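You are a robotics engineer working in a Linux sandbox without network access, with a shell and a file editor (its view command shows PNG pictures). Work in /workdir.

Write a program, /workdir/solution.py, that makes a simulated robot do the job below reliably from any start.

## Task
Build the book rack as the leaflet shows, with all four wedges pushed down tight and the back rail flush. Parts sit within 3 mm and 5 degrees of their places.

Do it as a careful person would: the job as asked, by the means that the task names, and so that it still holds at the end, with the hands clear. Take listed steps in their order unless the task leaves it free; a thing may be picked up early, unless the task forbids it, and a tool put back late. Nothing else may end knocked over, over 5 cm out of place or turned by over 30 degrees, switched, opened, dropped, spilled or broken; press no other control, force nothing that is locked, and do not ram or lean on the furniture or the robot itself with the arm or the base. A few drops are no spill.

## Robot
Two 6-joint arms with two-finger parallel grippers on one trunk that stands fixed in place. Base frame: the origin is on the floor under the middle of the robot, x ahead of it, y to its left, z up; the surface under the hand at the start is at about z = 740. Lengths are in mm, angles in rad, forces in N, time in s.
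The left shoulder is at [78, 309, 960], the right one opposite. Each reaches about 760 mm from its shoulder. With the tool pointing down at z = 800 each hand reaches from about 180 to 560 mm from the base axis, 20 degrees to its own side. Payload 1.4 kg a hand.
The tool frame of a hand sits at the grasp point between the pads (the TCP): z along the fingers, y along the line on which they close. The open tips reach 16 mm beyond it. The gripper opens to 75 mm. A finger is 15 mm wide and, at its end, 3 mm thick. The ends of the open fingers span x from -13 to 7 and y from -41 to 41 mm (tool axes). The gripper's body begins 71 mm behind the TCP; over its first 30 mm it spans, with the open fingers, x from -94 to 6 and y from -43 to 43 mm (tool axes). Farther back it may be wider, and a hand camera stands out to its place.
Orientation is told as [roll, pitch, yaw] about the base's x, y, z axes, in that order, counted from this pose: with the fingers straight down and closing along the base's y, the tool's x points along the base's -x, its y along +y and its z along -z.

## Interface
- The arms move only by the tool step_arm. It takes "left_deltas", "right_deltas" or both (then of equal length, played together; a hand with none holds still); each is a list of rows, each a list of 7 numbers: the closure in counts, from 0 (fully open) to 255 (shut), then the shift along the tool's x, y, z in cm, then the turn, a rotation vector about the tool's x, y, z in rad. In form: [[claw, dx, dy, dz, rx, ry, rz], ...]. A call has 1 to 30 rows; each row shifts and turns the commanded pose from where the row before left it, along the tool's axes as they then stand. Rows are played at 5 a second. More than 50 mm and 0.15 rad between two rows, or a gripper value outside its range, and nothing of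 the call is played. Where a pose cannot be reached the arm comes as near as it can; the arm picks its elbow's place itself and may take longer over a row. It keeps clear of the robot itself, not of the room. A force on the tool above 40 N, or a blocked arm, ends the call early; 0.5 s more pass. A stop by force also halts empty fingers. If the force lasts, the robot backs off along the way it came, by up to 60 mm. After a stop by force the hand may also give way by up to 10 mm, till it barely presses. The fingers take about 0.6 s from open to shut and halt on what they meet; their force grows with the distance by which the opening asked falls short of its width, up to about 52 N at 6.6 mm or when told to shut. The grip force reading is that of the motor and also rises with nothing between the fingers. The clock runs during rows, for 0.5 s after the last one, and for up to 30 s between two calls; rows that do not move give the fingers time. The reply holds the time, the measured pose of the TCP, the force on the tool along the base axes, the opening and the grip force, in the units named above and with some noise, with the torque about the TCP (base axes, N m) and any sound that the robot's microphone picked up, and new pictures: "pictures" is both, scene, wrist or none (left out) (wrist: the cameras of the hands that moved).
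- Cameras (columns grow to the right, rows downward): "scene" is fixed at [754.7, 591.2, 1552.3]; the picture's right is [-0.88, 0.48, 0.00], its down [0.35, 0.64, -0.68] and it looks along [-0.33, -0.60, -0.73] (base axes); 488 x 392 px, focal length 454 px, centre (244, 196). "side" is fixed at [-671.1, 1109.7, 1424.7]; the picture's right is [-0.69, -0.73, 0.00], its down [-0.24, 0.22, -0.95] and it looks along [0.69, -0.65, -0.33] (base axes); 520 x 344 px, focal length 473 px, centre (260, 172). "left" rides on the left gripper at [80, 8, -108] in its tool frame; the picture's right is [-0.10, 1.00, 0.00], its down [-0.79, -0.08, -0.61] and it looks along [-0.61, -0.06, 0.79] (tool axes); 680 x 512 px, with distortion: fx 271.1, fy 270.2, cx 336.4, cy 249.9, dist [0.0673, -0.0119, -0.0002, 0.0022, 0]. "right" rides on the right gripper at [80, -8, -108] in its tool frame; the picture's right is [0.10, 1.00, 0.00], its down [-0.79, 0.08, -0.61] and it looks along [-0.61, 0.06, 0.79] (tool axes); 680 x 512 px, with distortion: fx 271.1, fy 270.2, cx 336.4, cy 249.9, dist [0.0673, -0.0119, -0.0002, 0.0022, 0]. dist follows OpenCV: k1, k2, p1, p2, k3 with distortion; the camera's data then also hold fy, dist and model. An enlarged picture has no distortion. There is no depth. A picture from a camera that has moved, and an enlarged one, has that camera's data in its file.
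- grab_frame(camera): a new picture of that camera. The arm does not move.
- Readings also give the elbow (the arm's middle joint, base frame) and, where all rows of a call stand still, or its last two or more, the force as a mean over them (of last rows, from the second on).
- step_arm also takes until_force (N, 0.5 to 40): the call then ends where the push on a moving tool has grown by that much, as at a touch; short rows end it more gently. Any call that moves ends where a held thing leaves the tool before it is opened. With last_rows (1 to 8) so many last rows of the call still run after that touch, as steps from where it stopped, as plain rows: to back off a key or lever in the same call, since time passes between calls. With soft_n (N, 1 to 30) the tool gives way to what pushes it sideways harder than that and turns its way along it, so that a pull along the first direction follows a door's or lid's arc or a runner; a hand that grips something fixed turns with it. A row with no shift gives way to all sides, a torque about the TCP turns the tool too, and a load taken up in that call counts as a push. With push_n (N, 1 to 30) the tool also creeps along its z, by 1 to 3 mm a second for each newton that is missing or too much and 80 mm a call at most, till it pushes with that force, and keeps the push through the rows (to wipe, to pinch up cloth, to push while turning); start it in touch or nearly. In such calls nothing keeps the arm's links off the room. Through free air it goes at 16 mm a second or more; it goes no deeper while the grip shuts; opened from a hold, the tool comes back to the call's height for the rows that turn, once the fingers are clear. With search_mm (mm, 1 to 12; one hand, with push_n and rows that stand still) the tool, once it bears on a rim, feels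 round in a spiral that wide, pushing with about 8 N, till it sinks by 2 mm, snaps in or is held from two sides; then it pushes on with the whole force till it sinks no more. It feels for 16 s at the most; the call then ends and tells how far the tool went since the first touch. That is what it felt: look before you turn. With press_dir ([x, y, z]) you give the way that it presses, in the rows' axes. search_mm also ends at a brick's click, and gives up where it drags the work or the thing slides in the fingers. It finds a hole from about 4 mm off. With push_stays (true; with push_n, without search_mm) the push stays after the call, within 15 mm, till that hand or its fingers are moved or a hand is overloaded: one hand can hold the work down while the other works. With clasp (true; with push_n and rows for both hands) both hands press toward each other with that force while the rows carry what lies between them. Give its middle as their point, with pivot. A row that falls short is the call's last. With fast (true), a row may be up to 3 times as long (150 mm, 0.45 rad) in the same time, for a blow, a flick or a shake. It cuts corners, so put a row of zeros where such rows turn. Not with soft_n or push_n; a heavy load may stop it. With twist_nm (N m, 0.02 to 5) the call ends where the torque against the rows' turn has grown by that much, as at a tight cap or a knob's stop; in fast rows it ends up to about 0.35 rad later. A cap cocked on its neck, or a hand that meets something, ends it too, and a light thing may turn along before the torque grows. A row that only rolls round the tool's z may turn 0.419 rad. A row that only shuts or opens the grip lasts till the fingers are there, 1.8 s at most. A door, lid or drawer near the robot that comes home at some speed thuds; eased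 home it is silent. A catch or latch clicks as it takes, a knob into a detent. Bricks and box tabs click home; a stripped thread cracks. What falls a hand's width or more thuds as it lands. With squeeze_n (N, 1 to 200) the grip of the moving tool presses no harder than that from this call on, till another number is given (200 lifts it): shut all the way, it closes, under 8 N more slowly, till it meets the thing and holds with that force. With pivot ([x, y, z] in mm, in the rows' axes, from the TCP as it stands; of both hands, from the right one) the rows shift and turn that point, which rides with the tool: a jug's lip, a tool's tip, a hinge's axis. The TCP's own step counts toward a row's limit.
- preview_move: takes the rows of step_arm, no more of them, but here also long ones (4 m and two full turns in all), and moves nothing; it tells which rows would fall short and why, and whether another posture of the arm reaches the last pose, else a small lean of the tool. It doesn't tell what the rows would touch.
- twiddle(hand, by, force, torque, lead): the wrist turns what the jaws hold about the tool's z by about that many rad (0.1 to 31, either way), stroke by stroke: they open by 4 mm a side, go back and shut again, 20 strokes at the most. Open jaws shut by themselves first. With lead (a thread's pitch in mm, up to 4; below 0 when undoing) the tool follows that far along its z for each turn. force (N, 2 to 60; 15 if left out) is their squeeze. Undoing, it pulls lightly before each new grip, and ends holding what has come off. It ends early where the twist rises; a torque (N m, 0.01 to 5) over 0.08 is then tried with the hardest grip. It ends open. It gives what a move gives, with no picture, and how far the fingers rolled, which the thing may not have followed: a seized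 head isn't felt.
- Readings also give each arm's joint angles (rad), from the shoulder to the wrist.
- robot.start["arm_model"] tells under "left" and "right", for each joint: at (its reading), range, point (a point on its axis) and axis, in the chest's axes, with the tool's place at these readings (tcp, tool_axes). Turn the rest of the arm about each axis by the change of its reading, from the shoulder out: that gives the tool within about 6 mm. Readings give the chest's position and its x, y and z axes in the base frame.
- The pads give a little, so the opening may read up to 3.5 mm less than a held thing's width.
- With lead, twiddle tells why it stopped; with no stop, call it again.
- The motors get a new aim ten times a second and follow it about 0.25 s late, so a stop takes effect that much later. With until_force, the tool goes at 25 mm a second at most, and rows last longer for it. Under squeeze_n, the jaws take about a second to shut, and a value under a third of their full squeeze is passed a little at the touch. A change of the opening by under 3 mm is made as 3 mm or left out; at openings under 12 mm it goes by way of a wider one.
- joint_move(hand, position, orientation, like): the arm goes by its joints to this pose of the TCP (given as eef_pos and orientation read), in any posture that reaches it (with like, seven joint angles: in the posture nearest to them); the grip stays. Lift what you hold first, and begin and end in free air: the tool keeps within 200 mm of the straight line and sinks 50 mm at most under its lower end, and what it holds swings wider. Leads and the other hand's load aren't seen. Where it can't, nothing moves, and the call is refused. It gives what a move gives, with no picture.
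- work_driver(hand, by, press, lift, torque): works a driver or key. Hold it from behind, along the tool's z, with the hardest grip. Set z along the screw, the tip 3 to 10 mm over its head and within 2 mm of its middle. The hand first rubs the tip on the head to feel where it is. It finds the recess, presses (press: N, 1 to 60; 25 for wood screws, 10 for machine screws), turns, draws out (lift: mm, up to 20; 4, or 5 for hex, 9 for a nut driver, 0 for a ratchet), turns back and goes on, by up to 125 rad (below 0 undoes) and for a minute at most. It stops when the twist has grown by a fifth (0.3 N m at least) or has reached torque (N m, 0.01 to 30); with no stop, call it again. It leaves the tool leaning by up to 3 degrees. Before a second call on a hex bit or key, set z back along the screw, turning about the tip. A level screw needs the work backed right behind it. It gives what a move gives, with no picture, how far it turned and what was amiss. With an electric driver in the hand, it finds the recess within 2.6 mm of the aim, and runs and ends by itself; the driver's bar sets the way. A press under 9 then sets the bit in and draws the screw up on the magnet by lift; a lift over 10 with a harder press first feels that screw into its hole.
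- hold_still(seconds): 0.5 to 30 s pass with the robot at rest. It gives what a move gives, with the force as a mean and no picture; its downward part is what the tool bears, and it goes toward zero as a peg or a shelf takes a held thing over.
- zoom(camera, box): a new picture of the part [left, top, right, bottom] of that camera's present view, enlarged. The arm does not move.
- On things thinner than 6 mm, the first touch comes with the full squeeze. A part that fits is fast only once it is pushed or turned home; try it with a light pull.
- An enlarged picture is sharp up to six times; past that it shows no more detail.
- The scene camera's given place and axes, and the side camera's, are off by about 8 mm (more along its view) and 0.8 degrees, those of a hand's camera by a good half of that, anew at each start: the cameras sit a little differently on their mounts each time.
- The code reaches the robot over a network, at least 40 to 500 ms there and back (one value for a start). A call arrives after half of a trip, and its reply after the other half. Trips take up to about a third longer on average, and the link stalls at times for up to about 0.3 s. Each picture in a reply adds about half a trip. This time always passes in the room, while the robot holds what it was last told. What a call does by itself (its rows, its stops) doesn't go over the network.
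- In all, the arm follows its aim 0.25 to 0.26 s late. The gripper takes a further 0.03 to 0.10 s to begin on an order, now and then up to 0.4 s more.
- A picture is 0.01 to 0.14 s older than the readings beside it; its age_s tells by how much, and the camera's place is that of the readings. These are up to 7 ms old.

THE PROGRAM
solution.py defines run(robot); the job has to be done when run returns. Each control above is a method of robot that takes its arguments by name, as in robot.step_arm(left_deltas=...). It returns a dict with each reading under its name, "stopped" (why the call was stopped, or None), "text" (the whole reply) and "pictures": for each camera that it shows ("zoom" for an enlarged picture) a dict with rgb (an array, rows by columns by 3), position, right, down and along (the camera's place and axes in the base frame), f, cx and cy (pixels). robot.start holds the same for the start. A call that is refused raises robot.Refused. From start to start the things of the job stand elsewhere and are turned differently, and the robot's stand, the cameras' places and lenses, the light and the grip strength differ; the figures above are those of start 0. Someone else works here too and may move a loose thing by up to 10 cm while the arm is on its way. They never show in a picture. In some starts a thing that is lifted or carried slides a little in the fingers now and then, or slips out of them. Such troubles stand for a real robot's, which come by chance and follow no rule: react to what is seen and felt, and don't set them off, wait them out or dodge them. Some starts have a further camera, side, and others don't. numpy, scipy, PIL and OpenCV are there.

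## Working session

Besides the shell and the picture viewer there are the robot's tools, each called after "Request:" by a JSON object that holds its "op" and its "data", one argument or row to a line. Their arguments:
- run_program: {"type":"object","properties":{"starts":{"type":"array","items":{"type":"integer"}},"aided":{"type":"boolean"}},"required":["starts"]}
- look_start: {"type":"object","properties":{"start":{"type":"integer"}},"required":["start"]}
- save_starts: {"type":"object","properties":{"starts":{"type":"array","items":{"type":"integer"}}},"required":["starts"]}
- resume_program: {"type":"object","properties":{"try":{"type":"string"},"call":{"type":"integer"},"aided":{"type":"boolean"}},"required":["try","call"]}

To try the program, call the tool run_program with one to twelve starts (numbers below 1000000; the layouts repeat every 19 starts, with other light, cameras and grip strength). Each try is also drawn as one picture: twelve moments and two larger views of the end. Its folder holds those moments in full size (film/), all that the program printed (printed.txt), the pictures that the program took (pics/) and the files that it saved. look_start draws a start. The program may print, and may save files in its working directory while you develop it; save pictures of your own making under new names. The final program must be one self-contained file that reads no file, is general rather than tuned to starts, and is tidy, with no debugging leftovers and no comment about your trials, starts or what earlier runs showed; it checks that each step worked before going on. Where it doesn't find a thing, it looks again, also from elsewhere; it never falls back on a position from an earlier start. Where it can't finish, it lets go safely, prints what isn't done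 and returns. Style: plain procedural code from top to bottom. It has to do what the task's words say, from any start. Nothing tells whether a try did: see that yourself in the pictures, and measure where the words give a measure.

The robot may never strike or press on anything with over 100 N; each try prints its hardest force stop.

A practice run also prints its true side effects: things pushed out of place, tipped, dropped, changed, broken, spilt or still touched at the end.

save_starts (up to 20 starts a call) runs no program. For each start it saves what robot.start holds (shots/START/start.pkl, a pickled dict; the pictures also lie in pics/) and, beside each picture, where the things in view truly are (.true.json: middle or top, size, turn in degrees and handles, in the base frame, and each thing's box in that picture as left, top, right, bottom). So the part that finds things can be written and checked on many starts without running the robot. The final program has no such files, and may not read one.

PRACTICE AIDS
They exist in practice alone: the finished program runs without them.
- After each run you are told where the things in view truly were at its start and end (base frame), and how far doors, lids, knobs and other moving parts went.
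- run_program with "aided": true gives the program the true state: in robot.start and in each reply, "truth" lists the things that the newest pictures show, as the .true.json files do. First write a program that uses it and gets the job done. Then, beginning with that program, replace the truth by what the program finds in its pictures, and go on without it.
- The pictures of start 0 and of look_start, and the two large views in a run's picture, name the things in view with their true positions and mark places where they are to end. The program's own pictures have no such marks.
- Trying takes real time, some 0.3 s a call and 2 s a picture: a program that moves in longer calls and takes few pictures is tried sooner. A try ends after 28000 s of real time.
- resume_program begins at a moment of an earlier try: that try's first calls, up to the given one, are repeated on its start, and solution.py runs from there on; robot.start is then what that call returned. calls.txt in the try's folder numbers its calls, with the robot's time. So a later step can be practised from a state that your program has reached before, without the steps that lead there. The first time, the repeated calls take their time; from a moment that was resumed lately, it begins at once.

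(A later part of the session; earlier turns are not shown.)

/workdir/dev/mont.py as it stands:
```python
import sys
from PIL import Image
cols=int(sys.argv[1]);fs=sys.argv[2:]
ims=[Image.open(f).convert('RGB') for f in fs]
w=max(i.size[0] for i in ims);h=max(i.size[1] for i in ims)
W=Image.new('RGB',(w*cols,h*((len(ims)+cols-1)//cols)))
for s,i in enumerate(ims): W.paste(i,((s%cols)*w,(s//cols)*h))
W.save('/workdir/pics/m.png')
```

Request:
{"op": "run_program", "data": {
  "starts": [121,122,123,124,125,126,127,128,129,130,131,144]
}}

```text
start 121: the program ran to its end; ended at 433 s after 139 calls; force stops 0; side effects: none; picture: runs/039_start121/film.png
truly, at the start (base frame, mm): maple shelf middle [532.0, 233.0, 759.0], turned 109.0 degrees; walnut end board middle [515.0, 455.0, 806.0], turned -90.0 degrees; walnut end board middle [515.0, -115.0, 806.0], turned -90.0 degrees; cherry wedge middle [340.0, 460.0, 782.0], turned -90.0 degrees; cherry wedge middle [340.0, 410.0, 782.0], turned -90.0 degrees; cherry wedge middle [340.0, 360.0, 782.0], turned -90.0 degrees; cherry wedge middle [340.0, 310.0, 782.0], turned -90.0 degrees; cherry divider middle [515.0, -185.0, 793.0], turned -90.0 degrees; notched back rail middle [339.0, -31.0, 754.0], turned 110.0 degrees; cherry cap middle [370.0, 690.0, 749.0], turned -90.0 degrees; cherry cap middle [425.0, 690.0, 749.0], turned -90.0 degrees; cherry cap middle [480.0, 690.0, 749.0], turned -90.0 degrees
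truly, at the end (base frame, mm): maple shelf middle [532.0, 233.0, 759.0], turned 109.0 degrees; walnut end board middle [515.0, 455.0, 806.0], turned -90.0 degrees; walnut end board middle [515.0, -115.0, 806.0], turned -90.0 degrees; cherry wedge middle [340.0, 460.0, 782.0], turned -90.0 degrees; cherry wedge middle [340.0, 410.0, 782.0], turned -90.0 degrees; cherry wedge middle [340.0, 360.0, 782.0], turned -90.0 degrees; cherry wedge middle [340.0, 310.0, 782.0], turned -90.0 degrees; cherry divider middle [515.0, -185.0, 793.0], turned -90.0 degrees; notched back rail middle [253.0, -57.0, 746.0], turned 104.0 degrees; cherry cap middle [370.0, 690.0, 749.0], turned -90.0 degrees; cherry cap middle [425.0, 690.0, 749.0], turned -90.0 degrees; notched strip middle [370.0, 800.0, 748.0], turned -90.0 degrees
Trouble: dropped rail
Trouble: the rail was not found
Trouble: the rail was not found
Trouble: no hand can reach the rail
Not done: clear the rail away, set the shelf in place, fit the left end board, fit the right end board, fit the right back wedge, fit the right front wedge, fit the left back wedge, fit the left front wedge, fit the divider, fit the back rail
calls 139 pics 55 t 432.5 real 492

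start 122: the program ran to its end; ended at 1159 s after 507 calls; force stops 0; side effects: none; picture: runs/039_start122/film.png
truly, at the start (base frame, mm): maple shelf middle [538.0, -49.0, 759.0], turned -88.0 degrees; walnut end board middle [565.0, 255.0, 806.0], turned -90.0 degrees; walnut end board middle [565.0, -315.0, 806.0], turned -90.0 degrees; cherry wedge middle [390.0, 260.0, 782.0], turned -90.0 degrees; cherry wedge middle [390.0, 210.0, 782.0], turned -90.0 degrees; cherry wedge middle [390.0, 160.0, 782.0], turned -90.0 degrees; cherry wedge middle [390.0, 110.0, 782.0], turned -90.0 degrees; cherry divider middle [565.0, -385.0, 793.0], turned -90.0 degrees; notched back rail middle [353.0, -102.0, 754.0], turned -114.0 degrees; cherry cap middle [420.0, 490.0, 749.0], turned -90.0 degrees; cherry cap middle [475.0, 490.0, 749.0], turned -90.0 degrees; notched strip middle [420.0, 600.0, 748.0], turned -90.0 degrees; notched strip middle [475.0, 600.0, 748.0], turned -90.0 degrees; cherry cap middle [530.0, 490.0, 749.0], turned -90.0 degrees; grooved post middle [420.0, 730.0, 826.0], turned -180.0 degrees; notched strip middle [530.0, 600.0, 748.0], turned -90.0 degrees
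truly, at the end (base frame, mm): maple shelf middle [405.0, -122.0, 759.0], turned -89.0 degrees; walnut end board middle [403.0, -4.0, 800.0], turned -89.0 degrees; walnut end board middle [406.0, -239.0, 800.0], turned -89.0 degrees; cherry wedge middle [438.0, -254.0, 783.0], turned 91.0 degrees; cherry wedge middle [374.0, -255.0, 784.0], turned -89.0 degrees; cherry wedge middle [434.0, 11.0, 783.0], turned -89.0 degrees; cherry wedge middle [370.0, 10.0, 783.0], turned -89.0 degrees; cherry divider middle [405.0, -122.0, 814.0], turned -89.0 degrees; notched back rail middle [453.0, -121.0, 846.0], turned 91.0 degrees; grooved post middle [420.0, 730.0, 826.0], turned -180.0 degrees; notched strip middle [420.0, 600.0, 748.0], turned -90.0 degrees; cherry cap middle [420.0, 490.0, 749.0], turned -90.0 degrees; notched strip middle [475.0, 600.0, 748.0], turned -90.0 degrees; grooved post middle [485.0, 730.0, 826.0], turned 90.0 degrees; cherry cap middle [475.0, 490.0, 749.0], turned -90.0 degrees
Trouble: dropped rail
The book rack is built.
calls 507 pics 122 t 1159.2 real 1426

start 123: the program ran to its end; ended at 1406 s after 544 calls; force stops 0; side effects: none; picture: runs/039_start123/film.png
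truly, at the start (base frame, mm): maple shelf middle [565.0, 182.0, 759.0], turned 134.0 degrees; walnut end board middle [565.0, 355.0, 806.0], turned -90.0 degrees; walnut end board middle [565.0, -215.0, 806.0], turned -90.0 degrees; cherry wedge middle [390.0, 360.0, 782.0], turned -90.0 degrees; cherry wedge middle [390.0, 310.0, 782.0], turned -90.0 degrees; cherry wedge middle [390.0, 260.0, 782.0], turned -90.0 degrees; cherry wedge middle [390.0, 210.0, 782.0], turned -90.0 degrees; cherry divider middle [565.0, -285.0, 793.0], turned -90.0 degrees; notched back rail middle [404.0, -173.0, 754.0], turned 78.0 degrees; cherry cap middle [420.0, 590.0, 749.0], turned -90.0 degrees; cherry cap middle [475.0, 590.0, 749.0], turned -90.0 degrees; notched strip middle [420.0, 700.0, 748.0], turned -90.0 degrees; cherry cap middle [530.0, 590.0, 749.0], turned -90.0 degrees; notched strip middle [475.0, 700.0, 748.0], turned -90.0 degrees; grooved post middle [420.0, 830.0, 826.0], turned 180.0 degrees; cherry cap middle [585.0, 590.0, 749.0], turned -90.0 degrees
truly, at the end (base frame, mm): maple shelf middle [398.0, -20.0, 759.0], turned 88.0 degrees; walnut end board middle [402.0, 98.0, 800.0], turned -92.0 degrees; walnut end board middle [395.0, -137.0, 800.0], turned -92.0 degrees; cherry wedge middle [426.0, -153.0, 784.0], turned -92.0 degrees; cherry wedge middle [362.0, -151.0, 783.0], turned 88.0 degrees; cherry wedge middle [433.0, 112.0, 783.0], turned -92.0 degrees; cherry wedge middle [369.0, 114.0, 784.0], turned -92.0 degrees; cherry divider middle [398.0, -19.0, 814.0], turned -92.0 degrees; notched back rail middle [447.0, -21.0, 846.0], turned -92.0 degrees; cherry cap middle [420.0, 590.0, 749.0], turned -90.0 degrees; notched strip middle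 [420.0, 700.0, 748.0], turned -90.0 degrees; grooved post middle [420.0, 830.0, 826.0], turned 180.0 degrees
Trouble: dropped rail
The book rack is built.
calls 544 pics 128 t 1406.2 real 1677

start 124: the program ran to its end; ended at 1072 s after 372 calls; force stops 0; side effects: none; picture: runs/039_start124/film.png
truly, at the start (base frame, mm): maple shelf middle [563.0, -43.0, 759.0], turned -55.0 degrees; walnut end board middle [565.0, 305.0, 806.0], turned -90.0 degrees; walnut end board middle [565.0, -265.0, 806.0], turned -90.0 degrees; cherry wedge middle [390.0, 310.0, 782.0], turned -90.0 degrees; cherry wedge middle [390.0, 260.0, 782.0], turned -90.0 degrees; cherry wedge middle [390.0, 210.0, 782.0], turned -90.0 degrees; cherry wedge middle [390.0, 160.0, 782.0], turned -90.0 degrees; cherry divider middle [565.0, -335.0, 793.0], turned -90.0 degrees; notched back rail middle [357.0, -125.0, 754.0], turned -102.0 degrees
truly, at the end (base frame, mm): maple shelf middle [405.0, -72.0, 759.0], turned -89.0 degrees; walnut end board middle [403.0, 46.0, 800.0], turned -89.0 degrees; walnut end board middle [406.0, -190.0, 800.0], turned -89.0 degrees; cherry wedge middle [434.0, -68.0, 786.0], turned 138.0 degrees; cherry wedge middle [390.0, 260.0, 782.0], turned -90.0 degrees; cherry wedge middle [390.0, 210.0, 782.0], turned -90.0 degrees; cherry wedge middle [390.0, 160.0, 782.0], turned -90.0 degrees; cherry divider middle [565.0, -335.0, 793.0], turned -90.0 degrees; notched back rail middle [474.0, -431.0, 754.0], turned -180.0 degrees; cherry cap middle [420.0, 540.0, 749.0], turned -90.0 degrees; grooved post middle [420.0, 780.0, 826.0], turned -180.0 degrees; cherry cap middle [475.0, 540.0, 749.0], turned -90.0 degrees
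Trouble: dropped rail
Trouble: the wedge 4 is not where it was
Trouble: the wedge 4 was not found
Trouble: the wedge 4 was not found
Trouble: the wedge 4 was not found
Not done: fit the right back wedge, fit the right front wedge, fit the left back wedge, fit the left front wedge, fit the divider, fit the back rail
calls 372 pics 127 t 1071.8 real 1231

start 125: the program ran to its end; ended at 803 s after 317 calls; force stops 0; side effects: none; picture: runs/039_start125/film.png
truly, at the start (base frame, mm): maple shelf middle [508.0, 89.0, 759.0], turned -101.0 degrees; walnut end board middle [515.0, 355.0, 806.0], turned -90.0 degrees; walnut end board middle [515.0, -215.0, 806.0], turned -90.0 degrees; cherry wedge middle [340.0, 360.0, 782.0], turned -90.0 degrees; cherry wedge middle [340.0, 310.0, 782.0], turned -90.0 degrees; cherry wedge middle [340.0, 260.0, 782.0], turned -90.0 degrees; cherry wedge middle [340.0, 210.0, 782.0], turned -90.0 degrees; cherry divider middle [515.0, -285.0, 793.0], turned -90.0 degrees; notched back rail middle [364.0, 12.0, 754.0], turned 86.0 degrees; cherry cap middle [370.0, 590.0, 749.0], turned -90.0 degrees; cherry cap middle [425.0, 590.0, 749.0], turned -90.0 degrees; cherry cap middle [480.0, 590.0, 749.0], turned -90.0 degrees
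truly, at the end (base frame, mm): maple shelf middle [350.0, -21.0, 759.0], turned -90.0 degrees; walnut end board middle [350.0, 96.0, 800.0], turned -90.0 degrees; walnut end board middle [351.0, -138.0, 800.0], turned -90.0 degrees; cherry wedge middle [382.0, -153.0, 783.0], turned -90.0 degrees; cherry wedge middle [319.0, -153.0, 783.0], turned 90.0 degrees; cherry wedge middle [336.0, 156.0, 745.0], turned 60.0 degrees; cherry wedge middle [340.0, 210.0, 782.0], turned -90.0 degrees; cherry divider middle [515.0, -285.0, 793.0], turned -90.0 degrees; notched back rail middle [413.0, -376.0, 754.0], turned 0.0 degrees; cherry cap middle [370.0, 590.0, 749.0], turned -90.0 degrees; notched strip middle [370.0, 700.0, 748.0], turned -90.0 degrees; cherry cap middle [425.0, 590.0, 749.0], turned -90.0 degrees; grooved post middle [370.0, 830.0, 826.0], turned -180.0 degrees; notched strip middle [425.0, 700.0, 748.0], turned -90.0 degrees; cherry cap middle [480.0, 590.0, 749.0], turned -90.0 degrees
Trouble: dropped wedge 2
Trouble: no hand can reach the wedge 2
Trouble: no hand can reach the wedge 2
Trouble: no hand can reach the wedge 2
Not done: fit the left back wedge, fit the left front wedge, fit the divider, fit the back rail
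calls 317 pics 83 t 803.1 real 980

start 126: the program ran to its end; ended at 1313 s after 536 calls; force stops 0; side effects: none; picture: runs/039_start126/film.png
truly, at the start (base frame, mm): maple shelf middle [598.0, 53.0, 759.0], turned -113.0 degrees; walnut end board middle [565.0, 305.0, 806.0], turned -90.0 degrees; walnut end board middle [565.0, -265.0, 806.0], turned -90.0 degrees; cherry wedge middle [390.0, 310.0, 782.0], turned -90.0 degrees; cherry wedge middle [390.0, 260.0, 782.0], turned -90.0 degrees; cherry wedge middle [390.0, 210.0, 782.0], turned -90.0 degrees; cherry wedge middle [390.0, 160.0, 782.0], turned -90.0 degrees; cherry divider middle [565.0, -335.0, 793.0], turned -90.0 degrees; notched back rail middle [446.0, -80.0, 754.0], turned -89.0 degrees
truly, at the end (base frame, mm): maple shelf middle [397.0, -72.0, 759.0], turned -91.0 degrees; walnut end board middle [400.0, 45.0, 800.0], turned -91.0 degrees; walnut end board middle [396.0, -190.0, 800.0], turned -91.0 degrees; cherry wedge middle [427.0, -205.0, 783.0], turned -91.0 degrees; cherry wedge middle [363.0, -204.0, 784.0], turned 89.0 degrees; cherry wedge middle [432.0, 60.0, 783.0], turned -91.0 degrees; cherry wedge middle [368.0, 61.0, 784.0], turned -91.0 degrees; cherry divider middle [398.0, -72.0, 814.0], turned -91.0 degrees; notched back rail middle [446.0, -73.0, 846.0], turned 89.0 degrees; cherry cap middle [420.0, 540.0, 749.0], turned -90.0 degrees; notched strip middle [420.0, 650.0, 748.0], turned -90.0 degrees; grooved post middle [420.0, 780.0, 826.0], turned -180.0 degrees
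Trouble: dropped rail
The book rack is built.
calls 536 pics 125 t 1313.0 real 1549

start 127: the program ran to its end; ended at 230 s after 95 calls; force stops 0; side effects: none; picture: runs/039_start127/film.png
truly, at the start (base frame, mm): maple shelf middle [497.0, 34.0, 759.0], turned -88.0 degrees; walnut end board middle [515.0, 305.0, 806.0], turned -90.0 degrees; walnut end board middle [515.0, -265.0, 806.0], turned -90.0 degrees; cherry wedge middle [340.0, 310.0, 782.0], turned -90.0 degrees; cherry wedge middle [340.0, 260.0, 782.0], turned -90.0 degrees; cherry wedge middle [340.0, 210.0, 782.0], turned -90.0 degrees; cherry wedge middle [340.0, 160.0, 782.0], turned -90.0 degrees; cherry divider middle [515.0, -335.0, 793.0], turned -90.0 degrees; notched back rail middle [348.0, -238.0, 754.0], turned 113.0 degrees; cherry cap middle [370.0, 540.0, 749.0], turned -90.0 degrees; cherry cap middle [425.0, 540.0, 749.0], turned -90.0 degrees; notched strip middle [370.0, 650.0, 748.0], turned -90.0 degrees; cherry cap middle [480.0, 540.0, 749.0], turned -90.0 degrees; notched strip middle [425.0, 650.0, 748.0], turned -90.0 degrees; cherry cap middle [535.0, 540.0, 749.0], turned -90.0 degrees; notched strip middle [480.0, 650.0, 748.0], turned -90.0 degrees
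truly, at the end (base frame, mm): maple shelf middle [350.0, -69.0, 759.0], turned -90.0 degrees; walnut end board middle [515.0, 305.0, 806.0], turned -90.0 degrees; walnut end board middle [515.0, -265.0, 806.0], turned -90.0 degrees; cherry wedge middle [340.0, 310.0, 782.0], turned -90.0 degrees; cherry wedge middle [340.0, 260.0, 782.0], turned -90.0 degrees; cherry wedge middle [340.0, 210.0, 782.0], turned -90.0 degrees; cherry wedge middle [340.0, 160.0, 782.0], turned -90.0 degrees; cherry divider middle [515.0, -335.0, 793.0], turned -90.0 degrees; notched back rail middle [418.0, -509.0, 746.0], turned -178.0 degrees; cherry cap middle [370.0, 540.0, 749.0], turned -90.0 degrees; notched strip middle [370.0, 650.0, 748.0], turned -90.0 degrees; grooved post middle [370.0, 780.0, 826.0], turned 180.0 degrees; cherry cap middle [425.0, 540.0, 749.0], turned -90.0 degrees; notched strip middle [425.0, 650.0, 748.0], turned -90.0 degrees; grooved post middle [435.0, 780.0, 826.0], turned 90.0 degrees; cherry cap middle [480.0, 540.0, 749.0], turned -90.0 degrees
Trouble: dropped rail
Trouble: no hand can reach the rail
Trouble: no hand can reach the rail
Trouble: no hand can reach the rail
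Not done: clear the rail away, set the shelf in place, fit the left end board, fit the right end board, fit the right back wedge, fit the right front wedge, fit the left back wedge, fit the left front wedge, fit the divider, fit the back rail
calls 95 pics 30 t 229.8 real 270

start 128: the program ran to its end; ended at 1263 s after 539 calls; force stops 0; side effects: none; picture: runs/039_start128/film.png
truly, at the start (base frame, mm): maple shelf middle [568.0, -21.0, 759.0], turned -71.0 degrees; walnut end board middle [565.0, 305.0, 806.0], turned -90.0 degrees; walnut end board middle [565.0, -265.0, 806.0], turned -90.0 degrees; cherry wedge middle [390.0, 310.0, 782.0], turned -90.0 degrees; cherry wedge middle [390.0, 260.0, 782.0], turned -90.0 degrees; cherry wedge middle [390.0, 210.0, 782.0], turned -90.0 degrees; cherry wedge middle [390.0, 160.0, 782.0], turned -90.0 degrees; cherry divider middle [565.0, -335.0, 793.0], turned -90.0 degrees; notched back rail middle [384.0, -147.0, 754.0], turned 79.0 degrees
truly, at the end (base frame, mm): maple shelf middle [401.0, -74.0, 759.0], turned -90.0 degrees; walnut end board middle [401.0, 43.0, 800.0], turned -90.0 degrees; walnut end board middle [401.0, -192.0, 800.0], turned -90.0 degrees; cherry wedge middle [433.0, -207.0, 783.0], turned -90.0 degrees; cherry wedge middle [369.0, -207.0, 783.0], turned 90.0 degrees; cherry wedge middle [433.0, 58.0, 784.0], turned -90.0 degrees; cherry wedge middle [369.0, 58.0, 784.0], turned -90.0 degrees; cherry divider middle [401.0, -74.0, 814.0], turned -90.0 degrees; notched back rail middle [449.0, -75.0, 846.0], turned 90.0 degrees; cherry cap middle [420.0, 540.0, 749.0], turned -90.0 degrees; notched strip middle [420.0, 650.0, 748.0], turned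 -90.0 degrees; grooved post middle [420.0, 780.0, 826.0], turned -180.0 degrees; cherry cap middle [475.0, 540.0, 749.0], turned -90.0 degrees
Trouble: dropped rail
The book rack is built.
calls 539 pics 128 t 1262.9 real 1530

start 129: the program ran to its end; ended at 1386 s after 589 calls; force stops 0; side effects: none; picture: runs/039_start129/film.png
truly, at the start (base frame, mm): maple shelf middle [465.0, 176.0, 759.0], turned 87.0 degrees; walnut end board middle [515.0, 355.0, 806.0], turned -90.0 degrees; walnut end board middle [515.0, -215.0, 806.0], turned -90.0 degrees; cherry wedge middle [340.0, 360.0, 782.0], turned -90.0 degrees; cherry wedge middle [340.0, 310.0, 782.0], turned -90.0 degrees; cherry wedge middle [340.0, 260.0, 782.0], turned -90.0 degrees; cherry wedge middle [340.0, 210.0, 782.0], turned -90.0 degrees; cherry divider middle [515.0, -285.0, 793.0], turned -90.0 degrees; notched back rail middle [333.0, -169.0, 754.0], turned 107.0 degrees; book rack leaflet middle [696.0, 104.0, 873.0], turned -83.0 degrees; cherry cap middle [370.0, 590.0, 749.0], turned -90.0 degrees
truly, at the end (base frame, mm): maple shelf middle [349.0, -18.0, 759.0], turned 90.0 degrees; walnut end board middle [349.0, 99.0, 800.0], turned -90.0 degrees; walnut end board middle [349.0, -136.0, 800.0], turned -90.0 degrees; cherry wedge middle [380.0, -151.0, 784.0], turned -90.0 degrees; cherry wedge middle [317.0, -150.0, 784.0], turned 90.0 degrees; cherry wedge middle [381.0, 114.0, 784.0], turned -90.0 degrees; cherry wedge middle [317.0, 114.0, 784.0], turned -90.0 degrees; cherry divider middle [349.0, -18.0, 814.0], turned -90.0 degrees; notched back rail middle [397.0, -18.0, 846.0], turned 90.0 degrees; cherry cap middle [370.0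, 590.0, 749.0], turned -90.0 degrees; notched strip middle [370.0, 700.0, 748.0], turned -90.0 degrees; grooved post middle [370.0, 830.0, 826.0], turned -180.0 degrees; cherry cap middle [425.0, 590.0, 749.0], turned -90.0 degrees; notched strip middle [425.0, 700.0, 748.0], turned -90.0 degrees; grooved post middle [435.0, 830.0, 826.0], turned 90.0 degrees; cherry cap middle [480.0, 590.0, 749.0], turned -90.0 degrees
Trouble: dropped rail
Trouble: dropped rail
The book rack is built.
calls 589 pics 139 t 1385.7 real 1640

start 130: the program ran to its end; ended at 807 s after 335 calls; force stops 0; side effects: none; picture: runs/039_start130/film.png
truly, at the start (base frame, mm): maple shelf middle [544.0, -61.0, 759.0], turned 108.0 degrees; walnut end board middle [515.0, 255.0, 806.0], turned -90.0 degrees; walnut end board middle [515.0, -315.0, 806.0], turned -90.0 degrees; cherry wedge middle [340.0, 260.0, 782.0], turned -90.0 degrees; cherry wedge middle [340.0, 210.0, 782.0], turned -90.0 degrees; cherry wedge middle [340.0, 160.0, 782.0], turned -90.0 degrees; cherry wedge middle [340.0, 110.0, 782.0], turned -90.0 degrees; cherry divider middle [515.0, -385.0, 793.0], turned -90.0 degrees; notched back rail middle [315.0, -62.0, 754.0], turned -74.0 degrees; cherry cap middle [370.0, 490.0, 749.0], turned -90.0 degrees
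truly, at the end (base frame, mm): maple shelf middle [350.0, -126.0, 759.0], turned 89.0 degrees; walnut end board middle [353.0, -7.0, 800.0], turned -90.0 degrees; walnut end board middle [348.0, -243.0, 800.0], turned -91.0 degrees; cherry wedge middle [379.0, -258.0, 783.0], turned -91.0 degrees; cherry wedge middle [315.0, -257.0, 782.0], turned -91.0 degrees; cherry wedge middle [393.0, 65.0, 745.0], turned 108.0 degrees; cherry wedge middle [340.0, 110.0, 782.0], turned -90.0 degrees; cherry divider middle [515.0, -385.0, 793.0], turned -90.0 degrees; notched back rail middle [421.0, -475.0, 754.0], turned 180.0 degrees; grooved post middle [370.0, 730.0, 826.0], turned 180.0 degrees; notched strip middle [370.0, 600.0, 748.0], turned -90.0 degrees; cherry cap middle [370.0, 490.0, 749.0], turned -90.0 degrees; grooved post middle [435.0, 730.0, 826.0], turned 90.0 degrees; notched strip middle [425.0, 600.0, 748.0], turned -90.0 degrees; cherry cap middle [425.0, 490.0, 749.0], turned -90.0 degrees; notched strip middle [480.0, 600.0, 748.0], turned -90.0 degrees
truly, parts that move: light switch rocker turns from -7 (shut) to 7 (open) degrees: 7 at the start, 7 to 7 on the way, 7 at the end
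Trouble: dropped wedge 4
Trouble: dropped wedge 2
Trouble: no hand can reach the wedge 2
Trouble: no hand can reach the wedge 2
Trouble: no hand can reach the wedge 2
Not done: fit the left back wedge, fit the left front wedge, fit the divider, fit the back rail
calls 335 pics 82 t 806.8 real 938

start 131: the program ran to its end; ended at 963 s after 447 calls; force stops 0; side effects: none; picture: runs/039_start131/film.png
truly, at the start (base frame, mm): maple shelf middle [569.0, 79.0, 759.0], turned 134.0 degrees; walnut end board middle [565.0, 305.0, 806.0], turned -90.0 degrees; walnut end board middle [565.0, -265.0, 806.0], turned -90.0 degrees; cherry wedge middle [390.0, 310.0, 782.0], turned -90.0 degrees; cherry wedge middle [390.0, 260.0, 782.0], turned -90.0 degrees; cherry wedge middle [390.0, 210.0, 782.0], turned -90.0 degrees; cherry wedge middle [390.0, 160.0, 782.0], turned -90.0 degrees; cherry divider middle [565.0, -335.0, 793.0], turned -90.0 degrees; notched back rail middle [355.0, -90.0, 754.0], turned -97.0 degrees; cherry cap middle [420.0, 540.0, 749.0], turned -90.0 degrees; cherry cap middle [475.0, 540.0, 749.0], turned -90.0 degrees; notched strip middle [420.0, 650.0, 748.0], turned -90.0 degrees; notched strip middle [475.0, 650.0, 748.0], turned -90.0 degrees; cherry cap middle [530.0, 540.0, 749.0], turned -90.0 degrees; grooved post middle [420.0, 780.0, 826.0], turned 180.0 degrees; cherry cap middle [585.0, 540.0, 749.0], turned -90.0 degrees
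truly, at the end (base frame, mm): maple shelf middle [396.0, -73.0, 759.0], turned 88.0 degrees; walnut end board middle [401.0, 44.0, 800.0], turned -92.0 degrees; walnut end board middle [392.0, -190.0, 800.0], turned -92.0 degrees; cherry wedge middle [423.0, -207.0, 783.0], turned -92.0 degrees; cherry wedge middle [359.0, -204.0, 784.0], turned 88.0 degrees; cherry wedge middle [433.0, 58.0, 784.0], turned -92.0 degrees; cherry wedge middle [369.0, 60.0, 783.0], turned -92.0 degrees; cherry divider middle [397.0, -73.0, 814.0], turned -92.0 degrees; notched back rail middle [481.0, -500.0, 746.0], turned -177.0 degrees
Trouble: dropped rail
Trouble: no hand can reach the rail
Trouble: no hand can reach the rail
Trouble: no hand can reach the rail
Not done: fit the back rail
calls 447 pics 105 t 963.4 real 1188

start 144: the program ran to its end; ended at 1706 s after 690 calls; force stops 0; side effects: none; picture: runs/039_start144/film.png
truly, at the start (base frame, mm): maple shelf middle [508.0, 88.0, 759.0], turned -101.0 degrees; walnut end board middle [515.0, 355.0, 806.0], turned -90.0 degrees; walnut end board middle [515.0, -215.0, 806.0], turned -90.0 degrees; cherry wedge middle [340.0, 360.0, 782.0], turned -90.0 degrees; cherry wedge middle [340.0, 310.0, 782.0], turned -90.0 degrees; cherry wedge middle [340.0, 260.0, 782.0], turned -90.0 degrees; cherry wedge middle [340.0, 210.0, 782.0], turned -90.0 degrees; cherry divider middle [515.0, -285.0, 793.0], turned -90.0 degrees; notched back rail middle [364.0, 11.0, 754.0], turned 86.0 degrees; cherry cap middle [370.0, 590.0, 749.0], turned -90.0 degrees
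truly, at the end (base frame, mm): maple shelf middle [349.0, -19.0, 759.0], turned -90.0 degrees; walnut end board middle [349.0, 98.0, 800.0], turned -90.0 degrees; walnut end board middle [349.0, -137.0, 800.0], turned -90.0 degrees; cherry wedge middle [381.0, -152.0, 784.0], turned -90.0 degrees; cherry wedge middle [317.0, -152.0, 784.0], turned -90.0 degrees; cherry wedge middle [380.0, 113.0, 784.0], turned -90.0 degrees; cherry wedge middle [317.0, 113.0, 784.0], turned -90.0 degrees; cherry divider middle [349.0, -19.0, 814.0], turned -90.0 degrees; notched back rail middle [397.0, -19.0, 846.0], turned -90.0 degrees; cherry cap middle [370.0, 590.0, 749.0], turned -90.0 degrees; notched strip middle [370.0, 700.0, 748.0], turned -90.0 degrees; cherry cap middle [425.0, 590.0, 749.0], turned -90.0 degrees; grooved post middle [370.0, 830.0, 826.0], turned 180.0 degrees; notched strip middle [425.0, 700.0, 748.0], turned -90.0 degrees; grooved post middle [435.0, 830.0, 826.0], turned 90.0 degrees
Trouble: the wedge 4 does not go in
Trouble: the wedge 4 does not go in
Trouble: dropped rail
The book rack is built.
calls 690 pics 168 t 1706.1 real 2182
```

```bash
cd /workdir; echo 124; grep -v ' settle ' runs/039_start124/dev.txt | awk '/fit the right end board/{p=1} p' | cut -c1-200 | head -40; echo 144;  grep -v ' see \| settle ' runs/039_start144/dev.txt | awk '/fit the right end board/{p=1} p' | cut -c1-150 | head -75
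```

```text
124
192 452 CHECKPOINT fit the right end board real 536
192 452 grip wedge 4 0.0 left 180
196 462 see left camera stands:242/5/0.98/1 w4:30/0/0.97/1 w3:39/1/0.94/2
198 465 see left camera stands:261/4/1.00/1 w3:46/1/1.00/1 w4:26/0/1.00/0
199 468 grasp error [-0.91  1.    0.29 -0.2   0.01 -0.  ]
200 470 closed 9.1 [-0.86  0.9   0.16 -0.2   0.01 -0.  ]
202 473 station 0.0 [ 0. 30. 39.  0.  0. 45.]
205 486 see left camera shelf:227/7/0.77/1 shelf:227/12/0.76/0 rightB:118/0/0.91/1 stands:10/0/1.00/0 leftB:51/2/1.00/0 rail:47/0/1.00/0 w4:71/12/1.00/2
208 493 see left camera shelf:210/6/0.77/1 shelf:210/12/0.77/1 rightB:120/0/0.92/0 rail:18/0/1.00/1 stands:13/0/1.00/1 w4:72/1/1.00/0 leftB:38/2/1.00/0
210 496 see left camera shelf:209/4/0.78/3 shelf:209/11/0.78/1 rightB:124/0/0.93/1 rail:11/0/1.00/0 stands:12/0/1.00/1 w4:70/0/1.00/0 leftB:33/2/1.00/0
210 496 stood [ 0.67  0.85  1.97 -0.13 -0.09  0.03]
214 502 see left camera shelf:216/6/0.76/1 shelf:216/11/0.76/1 rightB:100/0/0.81/0 stands:44/0/0.99/1 leftB:45/2/0.96/0 w4:78/5/0.36/5 rail:30/0/1.00/1
216 513 grip wedge 4 0.0 right 0
219 520 see right camera shelf:181/4/0.68/8 shelf:181/7/0.67/2 shelf:181/27/0.69/2 rightB:126/0/0.86/4 leftB:86/1/0.98/1 rail:52/0/0.96/1 stands:31/0/0.99/0 divider:13/0/0.87/0 w4:48/3/0.46/28 w4:48/4
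219 520 TROUBLE the wedge 4 is not where it was
219 520 CHECKPOINT trouble real 605
226 536 see right camera shelf:237/3/0.88/1 stands:155/0/0.98/2 rightB:80/0/0.96/3 leftB:57/0/0.97/1 divider:20/0/0.98/1 w4:29/2/0.26/25 w1:20/0/0.86/0 w2:19/0/0.82/0 w3:19/0/0.95/1
229 544 see right camera shelf:195/3/0.83/1 shelf:195/5/0.84/1 stands:135/0/0.95/3 leftB:71/0/0.98/4 rightB:59/0/0.93/1 w4:27/2/0.15/0 w4:27/2/0.29/17 w4:27/4/0.27/4 w1:17/0/0.92/0 w2:16/0/0.82/0 w3:1
232 554 see right camera shelf:96/2/0.74/0 shelf:96/4/0.77/0 shelf:96/13/0.73/1 leftB:58/0/0.97/7 stands:38/0/0.70/1 rightB:68/1/0.88/12 w4:34/2/0.14/2 w4:34/2/0.33/6 w4:34/4/0.33/2
236 567 see left camera shelf:196/3/0.79/0 shelf:196/6/0.79/0 leftB:115/0/0.82/20 rightB:56/0/0.96/1 rail:53/0/0.95/0 stands:30/0/1.00/0 divider:18/0/0.83/0 w4:23/2/0.64/5
240 583 see left camera shelf:118/3/0.97/0 leftB:129/0/0.95/24 rightB:47/0/0.98/0 rail:31/0/0.95/0 stands:33/0/1.00/0 divider:11/0/0.94/0 w4:33/0/0.09/0 w4:33/1/0.15/3 w4:33/4/0.25/2
242 590 see scene camera shelf:129/0/0.91/20 leftB:104/0/0.93/11 rightB:75/0/0.97/1 stands:89/0/0.96/0 rail:35/0/1.00/0 w1:26/0/0.93/0 divider:20/0/0.96/0 w2:14/0/0.95/0
242 590 see scene camera 
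244 594 see right camera shelf:213/3/0.88/2 stands:163/0/0.95/5 rightB:75/0/0.94/7 leftB:57/0/0.94/1 divider:64/0/0.98/0 w1:16/0/0.94/0 w2:16/0/0.80/0 w3:16/0/0.89/0
244 594 see right camera 
246 600 see right camera shelf:133/3/0.96/3 rightB:130/0/0.84/13 stands:67/0/0.93/11 leftB:50/0/0.85/1
246 600 see right camera 
248 606 see scene camera shelf:127/0/0.90/3 leftB:108/0/0.90/3 rightB:75/0/0.97/0 stands:87/0/0.96/0 rail:35/0/1.00/0 w1:26/0/0.91/0 divider:20/0/0.94/0 w2:13/0/0.94/0
248 606 see scene camera 
251 615 see left camera shelf:193/3/0.82/0 shelf:193/5/0.82/0 leftB:113/0/0.92/11 rightB:48/0/0.92/3 rail:58/0/0.99/0 stands:37/0/1.00/0 divider:10/0/0.96/0 w1:12/0/1.00/0
251 615 see left camera 
253 621 see left camera shelf:100/2/0.94/2 leftB:110/0/0.93/16 rightB:36/0/0.88/0 stands:31/0/1.00/1 divider:10/0/0.89/0
253 621 see left camera 
255 629 see scene camera shelf:124/0/0.92/1 leftB:107/0/0.96/2 rightB:75/0/0.97/0 stands:88/0/0.98/0 rail:35/0/1.00/0 w1:26/0/0.91/0 divider:20/0/0.96/0 w2:13/0/0.94/0
255 629 see scene camera 
256 629 see scene camera shelf:49/0/0.95/0 stands:127/0/0.90/0 leftB:49/0/0.95/0 rightB:32/0/0.97/0 rail:39/0/1.00/0 divider:26/0/0.90/0 w1:11/0/0.93/0 w2:11/0/0.97/0 w3:10/0/0.89/0
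256 629 see scene camera 
258 635 see right camera shelf:223/3/0.77/1 shelf:223/6/0.77/1 stands:178/0/0.98/2 leftB:94/0/0.92/2 rightB:107/0/0.95/3 rail:111/0/1.00/0 divider:63/0/0.94/0 w1:22/0/0.88/0 w2:21/0/0.76/0 w3:19/0/0.9
258 635 see right camera 
260 643 see right camera shelf:110/2/0.94/3 stands:112/0/0.93/3 rightB:114/0/0.93/3 divider:83/0/0.94/2 leftB:60/0/0.92/0
144
129 327 CHECKPOINT fit the right end board real 423
129 327 grip wedge 4 0.0 left 180
136 347 grasp error [-1.45  1.24 -0.55 -0.14 -0.07  0.11]
137 349 closed 9.1 [-1.09  0.85 -0.83 -0.1  -0.13  0.22]
139 352 station 0.0 [  0. -60.  39.   0.   0.  60.]
148 380 stood [ 0.52  2.4  -0.45  0.49 -0.32 -0.26]
154 399 grip wedge 4 0.0 right 0
160 415 grasp error [-1.26 -0.27 -0.46  0.16  0.08  0.13]
161 417 closed 9.1 [-1.32 -0.22 -0.41  0.16  0.08  0.13]
168 443 hover [ 0.44  1.18  0.44 -0.21  0.14 -0.62]
173 453 in [ 3.84  1.54 -3.11  0.38 -0.34 -0.54]
178 463 hover [ 0.34  0.21  1.23  0.28  0.08 -0.13]
183 474 in [ 3.93  0.12 -3.   -0.04 -0.62 -0.17]
188 484 hover [ 0.08 -0.78  0.39 -0.05  0.22 -0.3 ]
193 494 in [ 5.4  -1.4  -3.24 -0.56 -0.81 -0.66]
198 504 hover [ 0.97  0.41  0.42  0.06 -0.14 -0.17]
203 514 in [ 5.3  -0.49 -3.13 -0.37 -0.82 -0.43]
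208 523 hover [-0.24  0.6   0.95  0.23  0.18 -0.17]
213 533 in [ 5.   -0.31 -3.05 -0.38 -0.69 -0.68]
213 533 TROUBLE the wedge 4 does not go in
213 533 CHECKPOINT trouble real 697
228 579 hover [ 0.1   0.02  0.39 -0.05 -0.07  0.06]
233 589 in [ 4.58  0.66 -2.75 -0.38 -0.69 -0.7 ]
238 599 hover [-0.22  1.62  1.24  0.19  0.39 -0.39]
243 609 in [ 4.68  0.43 -2.8  -0.15 -0.69 -0.47]
248 619 hover [ 0.27 -1.63  0.59  0.01 -0.04  0.1 ]
253 629 in [ 5.4  -1.7  -3.3  -0.55 -0.59 -0.42]
260 645 hover [-0.34  0.22 -0.27  0.14  0.23  0.03]
265 655 in [ 4.58 -0.53 -2.99 -0.43 -0.54 -0.39]
271 668 hover [ 1.19  0.97 -0.1   0.06 -0.09 -0.1 ]
276 678 in [ 5.69 -1.15 -3.02 -0.56 -0.86 -0.16]
276 678 TROUBLE the wedge 4 does not go in
276 678 CHECKPOINT trouble real 912
290 722 hover [ 0.81 -0.21  1.29 -0.13 -0.1  -0.12]
295 732 in [ 0.79  1.5  -3.76  0.03  0.3  -0.15]
301 745 hover [ 1.51  0.32  0.69 -0.1  -0.09 -0.  ]
306 756 in [ 3.57  0.69 -2.52 -0.34 -0.39 -0.5 ]
313 771 hover [0.68 0.07 0.75 0.17 0.17 0.1 ]
318 782 in [ 3.74  0.65 -2.55 -0.31 -0.36 -0.46]
323 792 hover [ 0.34 -0.3   0.15 -0.19  0.09 -0.22]
328 802 in [ 5.43 -0.43 -2.75 -0.52 -0.82 -0.63]
334 815 hover [ 0.95  0.04  0.31 -0.15 -0.07 -0.14]
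339 825 in [  0.28   1.65 -18.83   0.35   0.02   0.87]
342 829 dropped [  32.08 -129.5     6.87   -0.67   -6.35  179.51]
346 839 bear 17 [1.0, 1.4, 8.6]
351 846 pressed 17 [  32.11 -129.46    6.47   -0.76   -6.33  179.31]
355 856 bear 21 [0.9, -0.1, 15.0]
360 864 pressed 21 [  32.17 -129.3     3.12   -0.88   -6.13  179.3 ]
362 872 CHECKPOINT fit the right back wedge real 1208
362 872 grip wedge 3 0.0 left 180
370 893 grasp error [-0.36  0.4  -0.01 -0.3  -0.13  0.03]
371 895 closed 9.1 [-0.7   0.4   0.15 -0.32 -0.13 -0.02]
373 899 station 0.0 [  0. -60.  39.  -0.  -0.  60.]
382 927 stood [ 0.81  2.65 -0.28  0.67 -0.3  -0.04]
388 946 grip wedge 3 0.0 right 0
394 961 grasp error [-0.74  1.55 -0.55  0.08 -0.1   0.23]
395 963 closed 9.1 [-0.84  1.46 -0.6   0.08 -0.1   0.23]
404 995 hover [-0.39 -1.77 -0.89 -0.06  0.29 -0.18]
409 1006 in [  0.2    4.38 -21.24   0.76   0.48  -0.04]
412 1010 dropped [ -31.99 -129.46    6.5    -0.52   -6.24  179.78]
416 1018 bear 17 [2.4, 0.2, 11.5]
421 1026 pressed 17 [ -32.05 -129.37    3.91   -0.58   -6.32  179.85]
423 1035 CHECKPOINT fit the right front wedge real 1399
423 1035 grip wedge 2 0.11 left 0
432 1059 grasp error [-0.68 -1.43  0.6   0.49  0.2  -0.1 ]
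433 1061 closed 9.1 [-0.82 -0.46  0.75  0.36  0.14  0.08]
439 1076 hover [ 0.22  0.04  0.58  0.04 -0.23 -0.06]
444 1087 in [ -0.24   3.76 -21.56   0.76  -0.49   0.22]
447 1091 dropped [ 31.77 129.57   7.15  -3.93  -0.35   0.16]
451 1099 bear 17 [2.3, -1.5, 11.9]
456 1107 pressed 17 [ 31.79 129.53   4.55  -3.75  -0.31   0.51]
459 1120 CHECKPOINT fit the left back wedge real 1489
459 1120 grip wedge 1 0.0 left 0
466 1138 grasp error [ 0.11 -0.33 -0.35  0.05 -0.03 -0.16]
467 1140 closed 9.1 [-0.01 -0.37 -0.19 -0.09 -0.02 -0.2 ]
```

```bash
cd /workdir; grep ' see ' runs/039_start144/dev.txt | awk '$1>160 && $1<185' | cut -c1-200; python3 dev/mont.py 3 runs/039_start124/ov/0210.jpg runs/039_start124/ov/0214.jpg runs/039_start144/ov/0165.jpg runs/039_start144/ov/0168.jpg runs/039_start144/ov/0173.jpg runs/039_start144/ov/0339.jpg
```

```text
166 439 see right camera shelf:197/7/0.97/1 rightB:318/0/0.72/5 leftB:24/1/1.00/1 stands:45/0/0.96/12 w4:73/11/1.00/4
168 443 see right camera shelf:180/5/0.97/0 rightB:235/0/0.63/1 leftB:10/0/1.00/1 stands:25/0/0.95/1 w4:69/1/0.98/1
173 453 see right camera shelf:185/20/0.91/19 rightB:244/1/0.58/0 leftB:10/1/1.00/0 stands:37/1/0.96/6 w4:71/1/0.98/0
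176 459 see right camera shelf:182/18/0.95/6 rightB:241/1/0.61/1 stands:34/1/0.95/2 w4:69/0/0.99/0
178 463 see right camera shelf:180/4/0.96/1 rightB:237/0/0.58/1 leftB:10/0/1.00/1 stands:31/0/0.99/1 w4:69/0/0.99/0
183 474 see right camera shelf:186/20/0.93/19 rightB:231/1/0.55/1 stands:36/1/1.00/2 w4:72/0/0.98/0Traceback (most recent call last):
  File "/workdir/dev/mont.py", line 4, in <module>
    ims=[Image.open(f).convert('RGB') for f in fs]
         ~~~~~~~~~~^^^
    fp = builtins.open(filename, "rb")
FileNotFoundError: [Errno 2] No such file or directory: 'runs/039_start144/ov/0165.jpg'
```

View /workdir/pics/m.png

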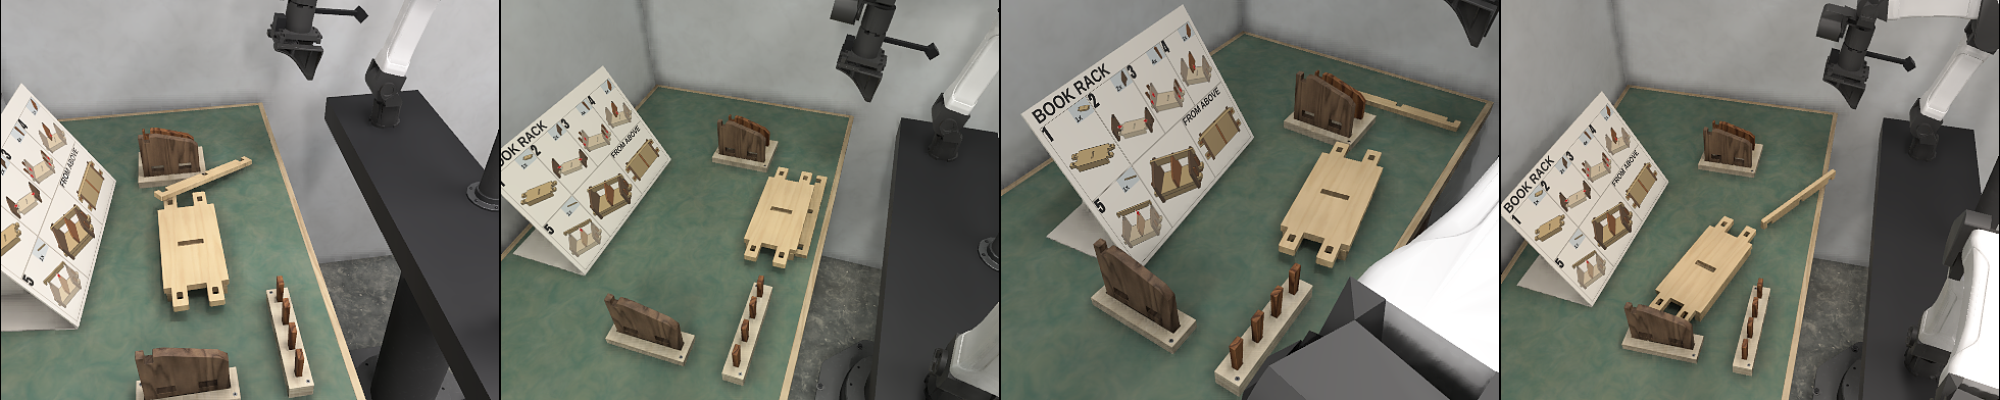

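```bash
cd /workdir; python3 dev/mont.py 3 runs/039_start124/ov/0210.jpg runs/039_start124/ov/0214.jpg runs/039_start144/ov/0166.jpg runs/039_start144/ov/0168.jpg runs/039_start144/ov/0173.jpg runs/039_start144/ov/0339.jpg
```

```text
(no output)
```

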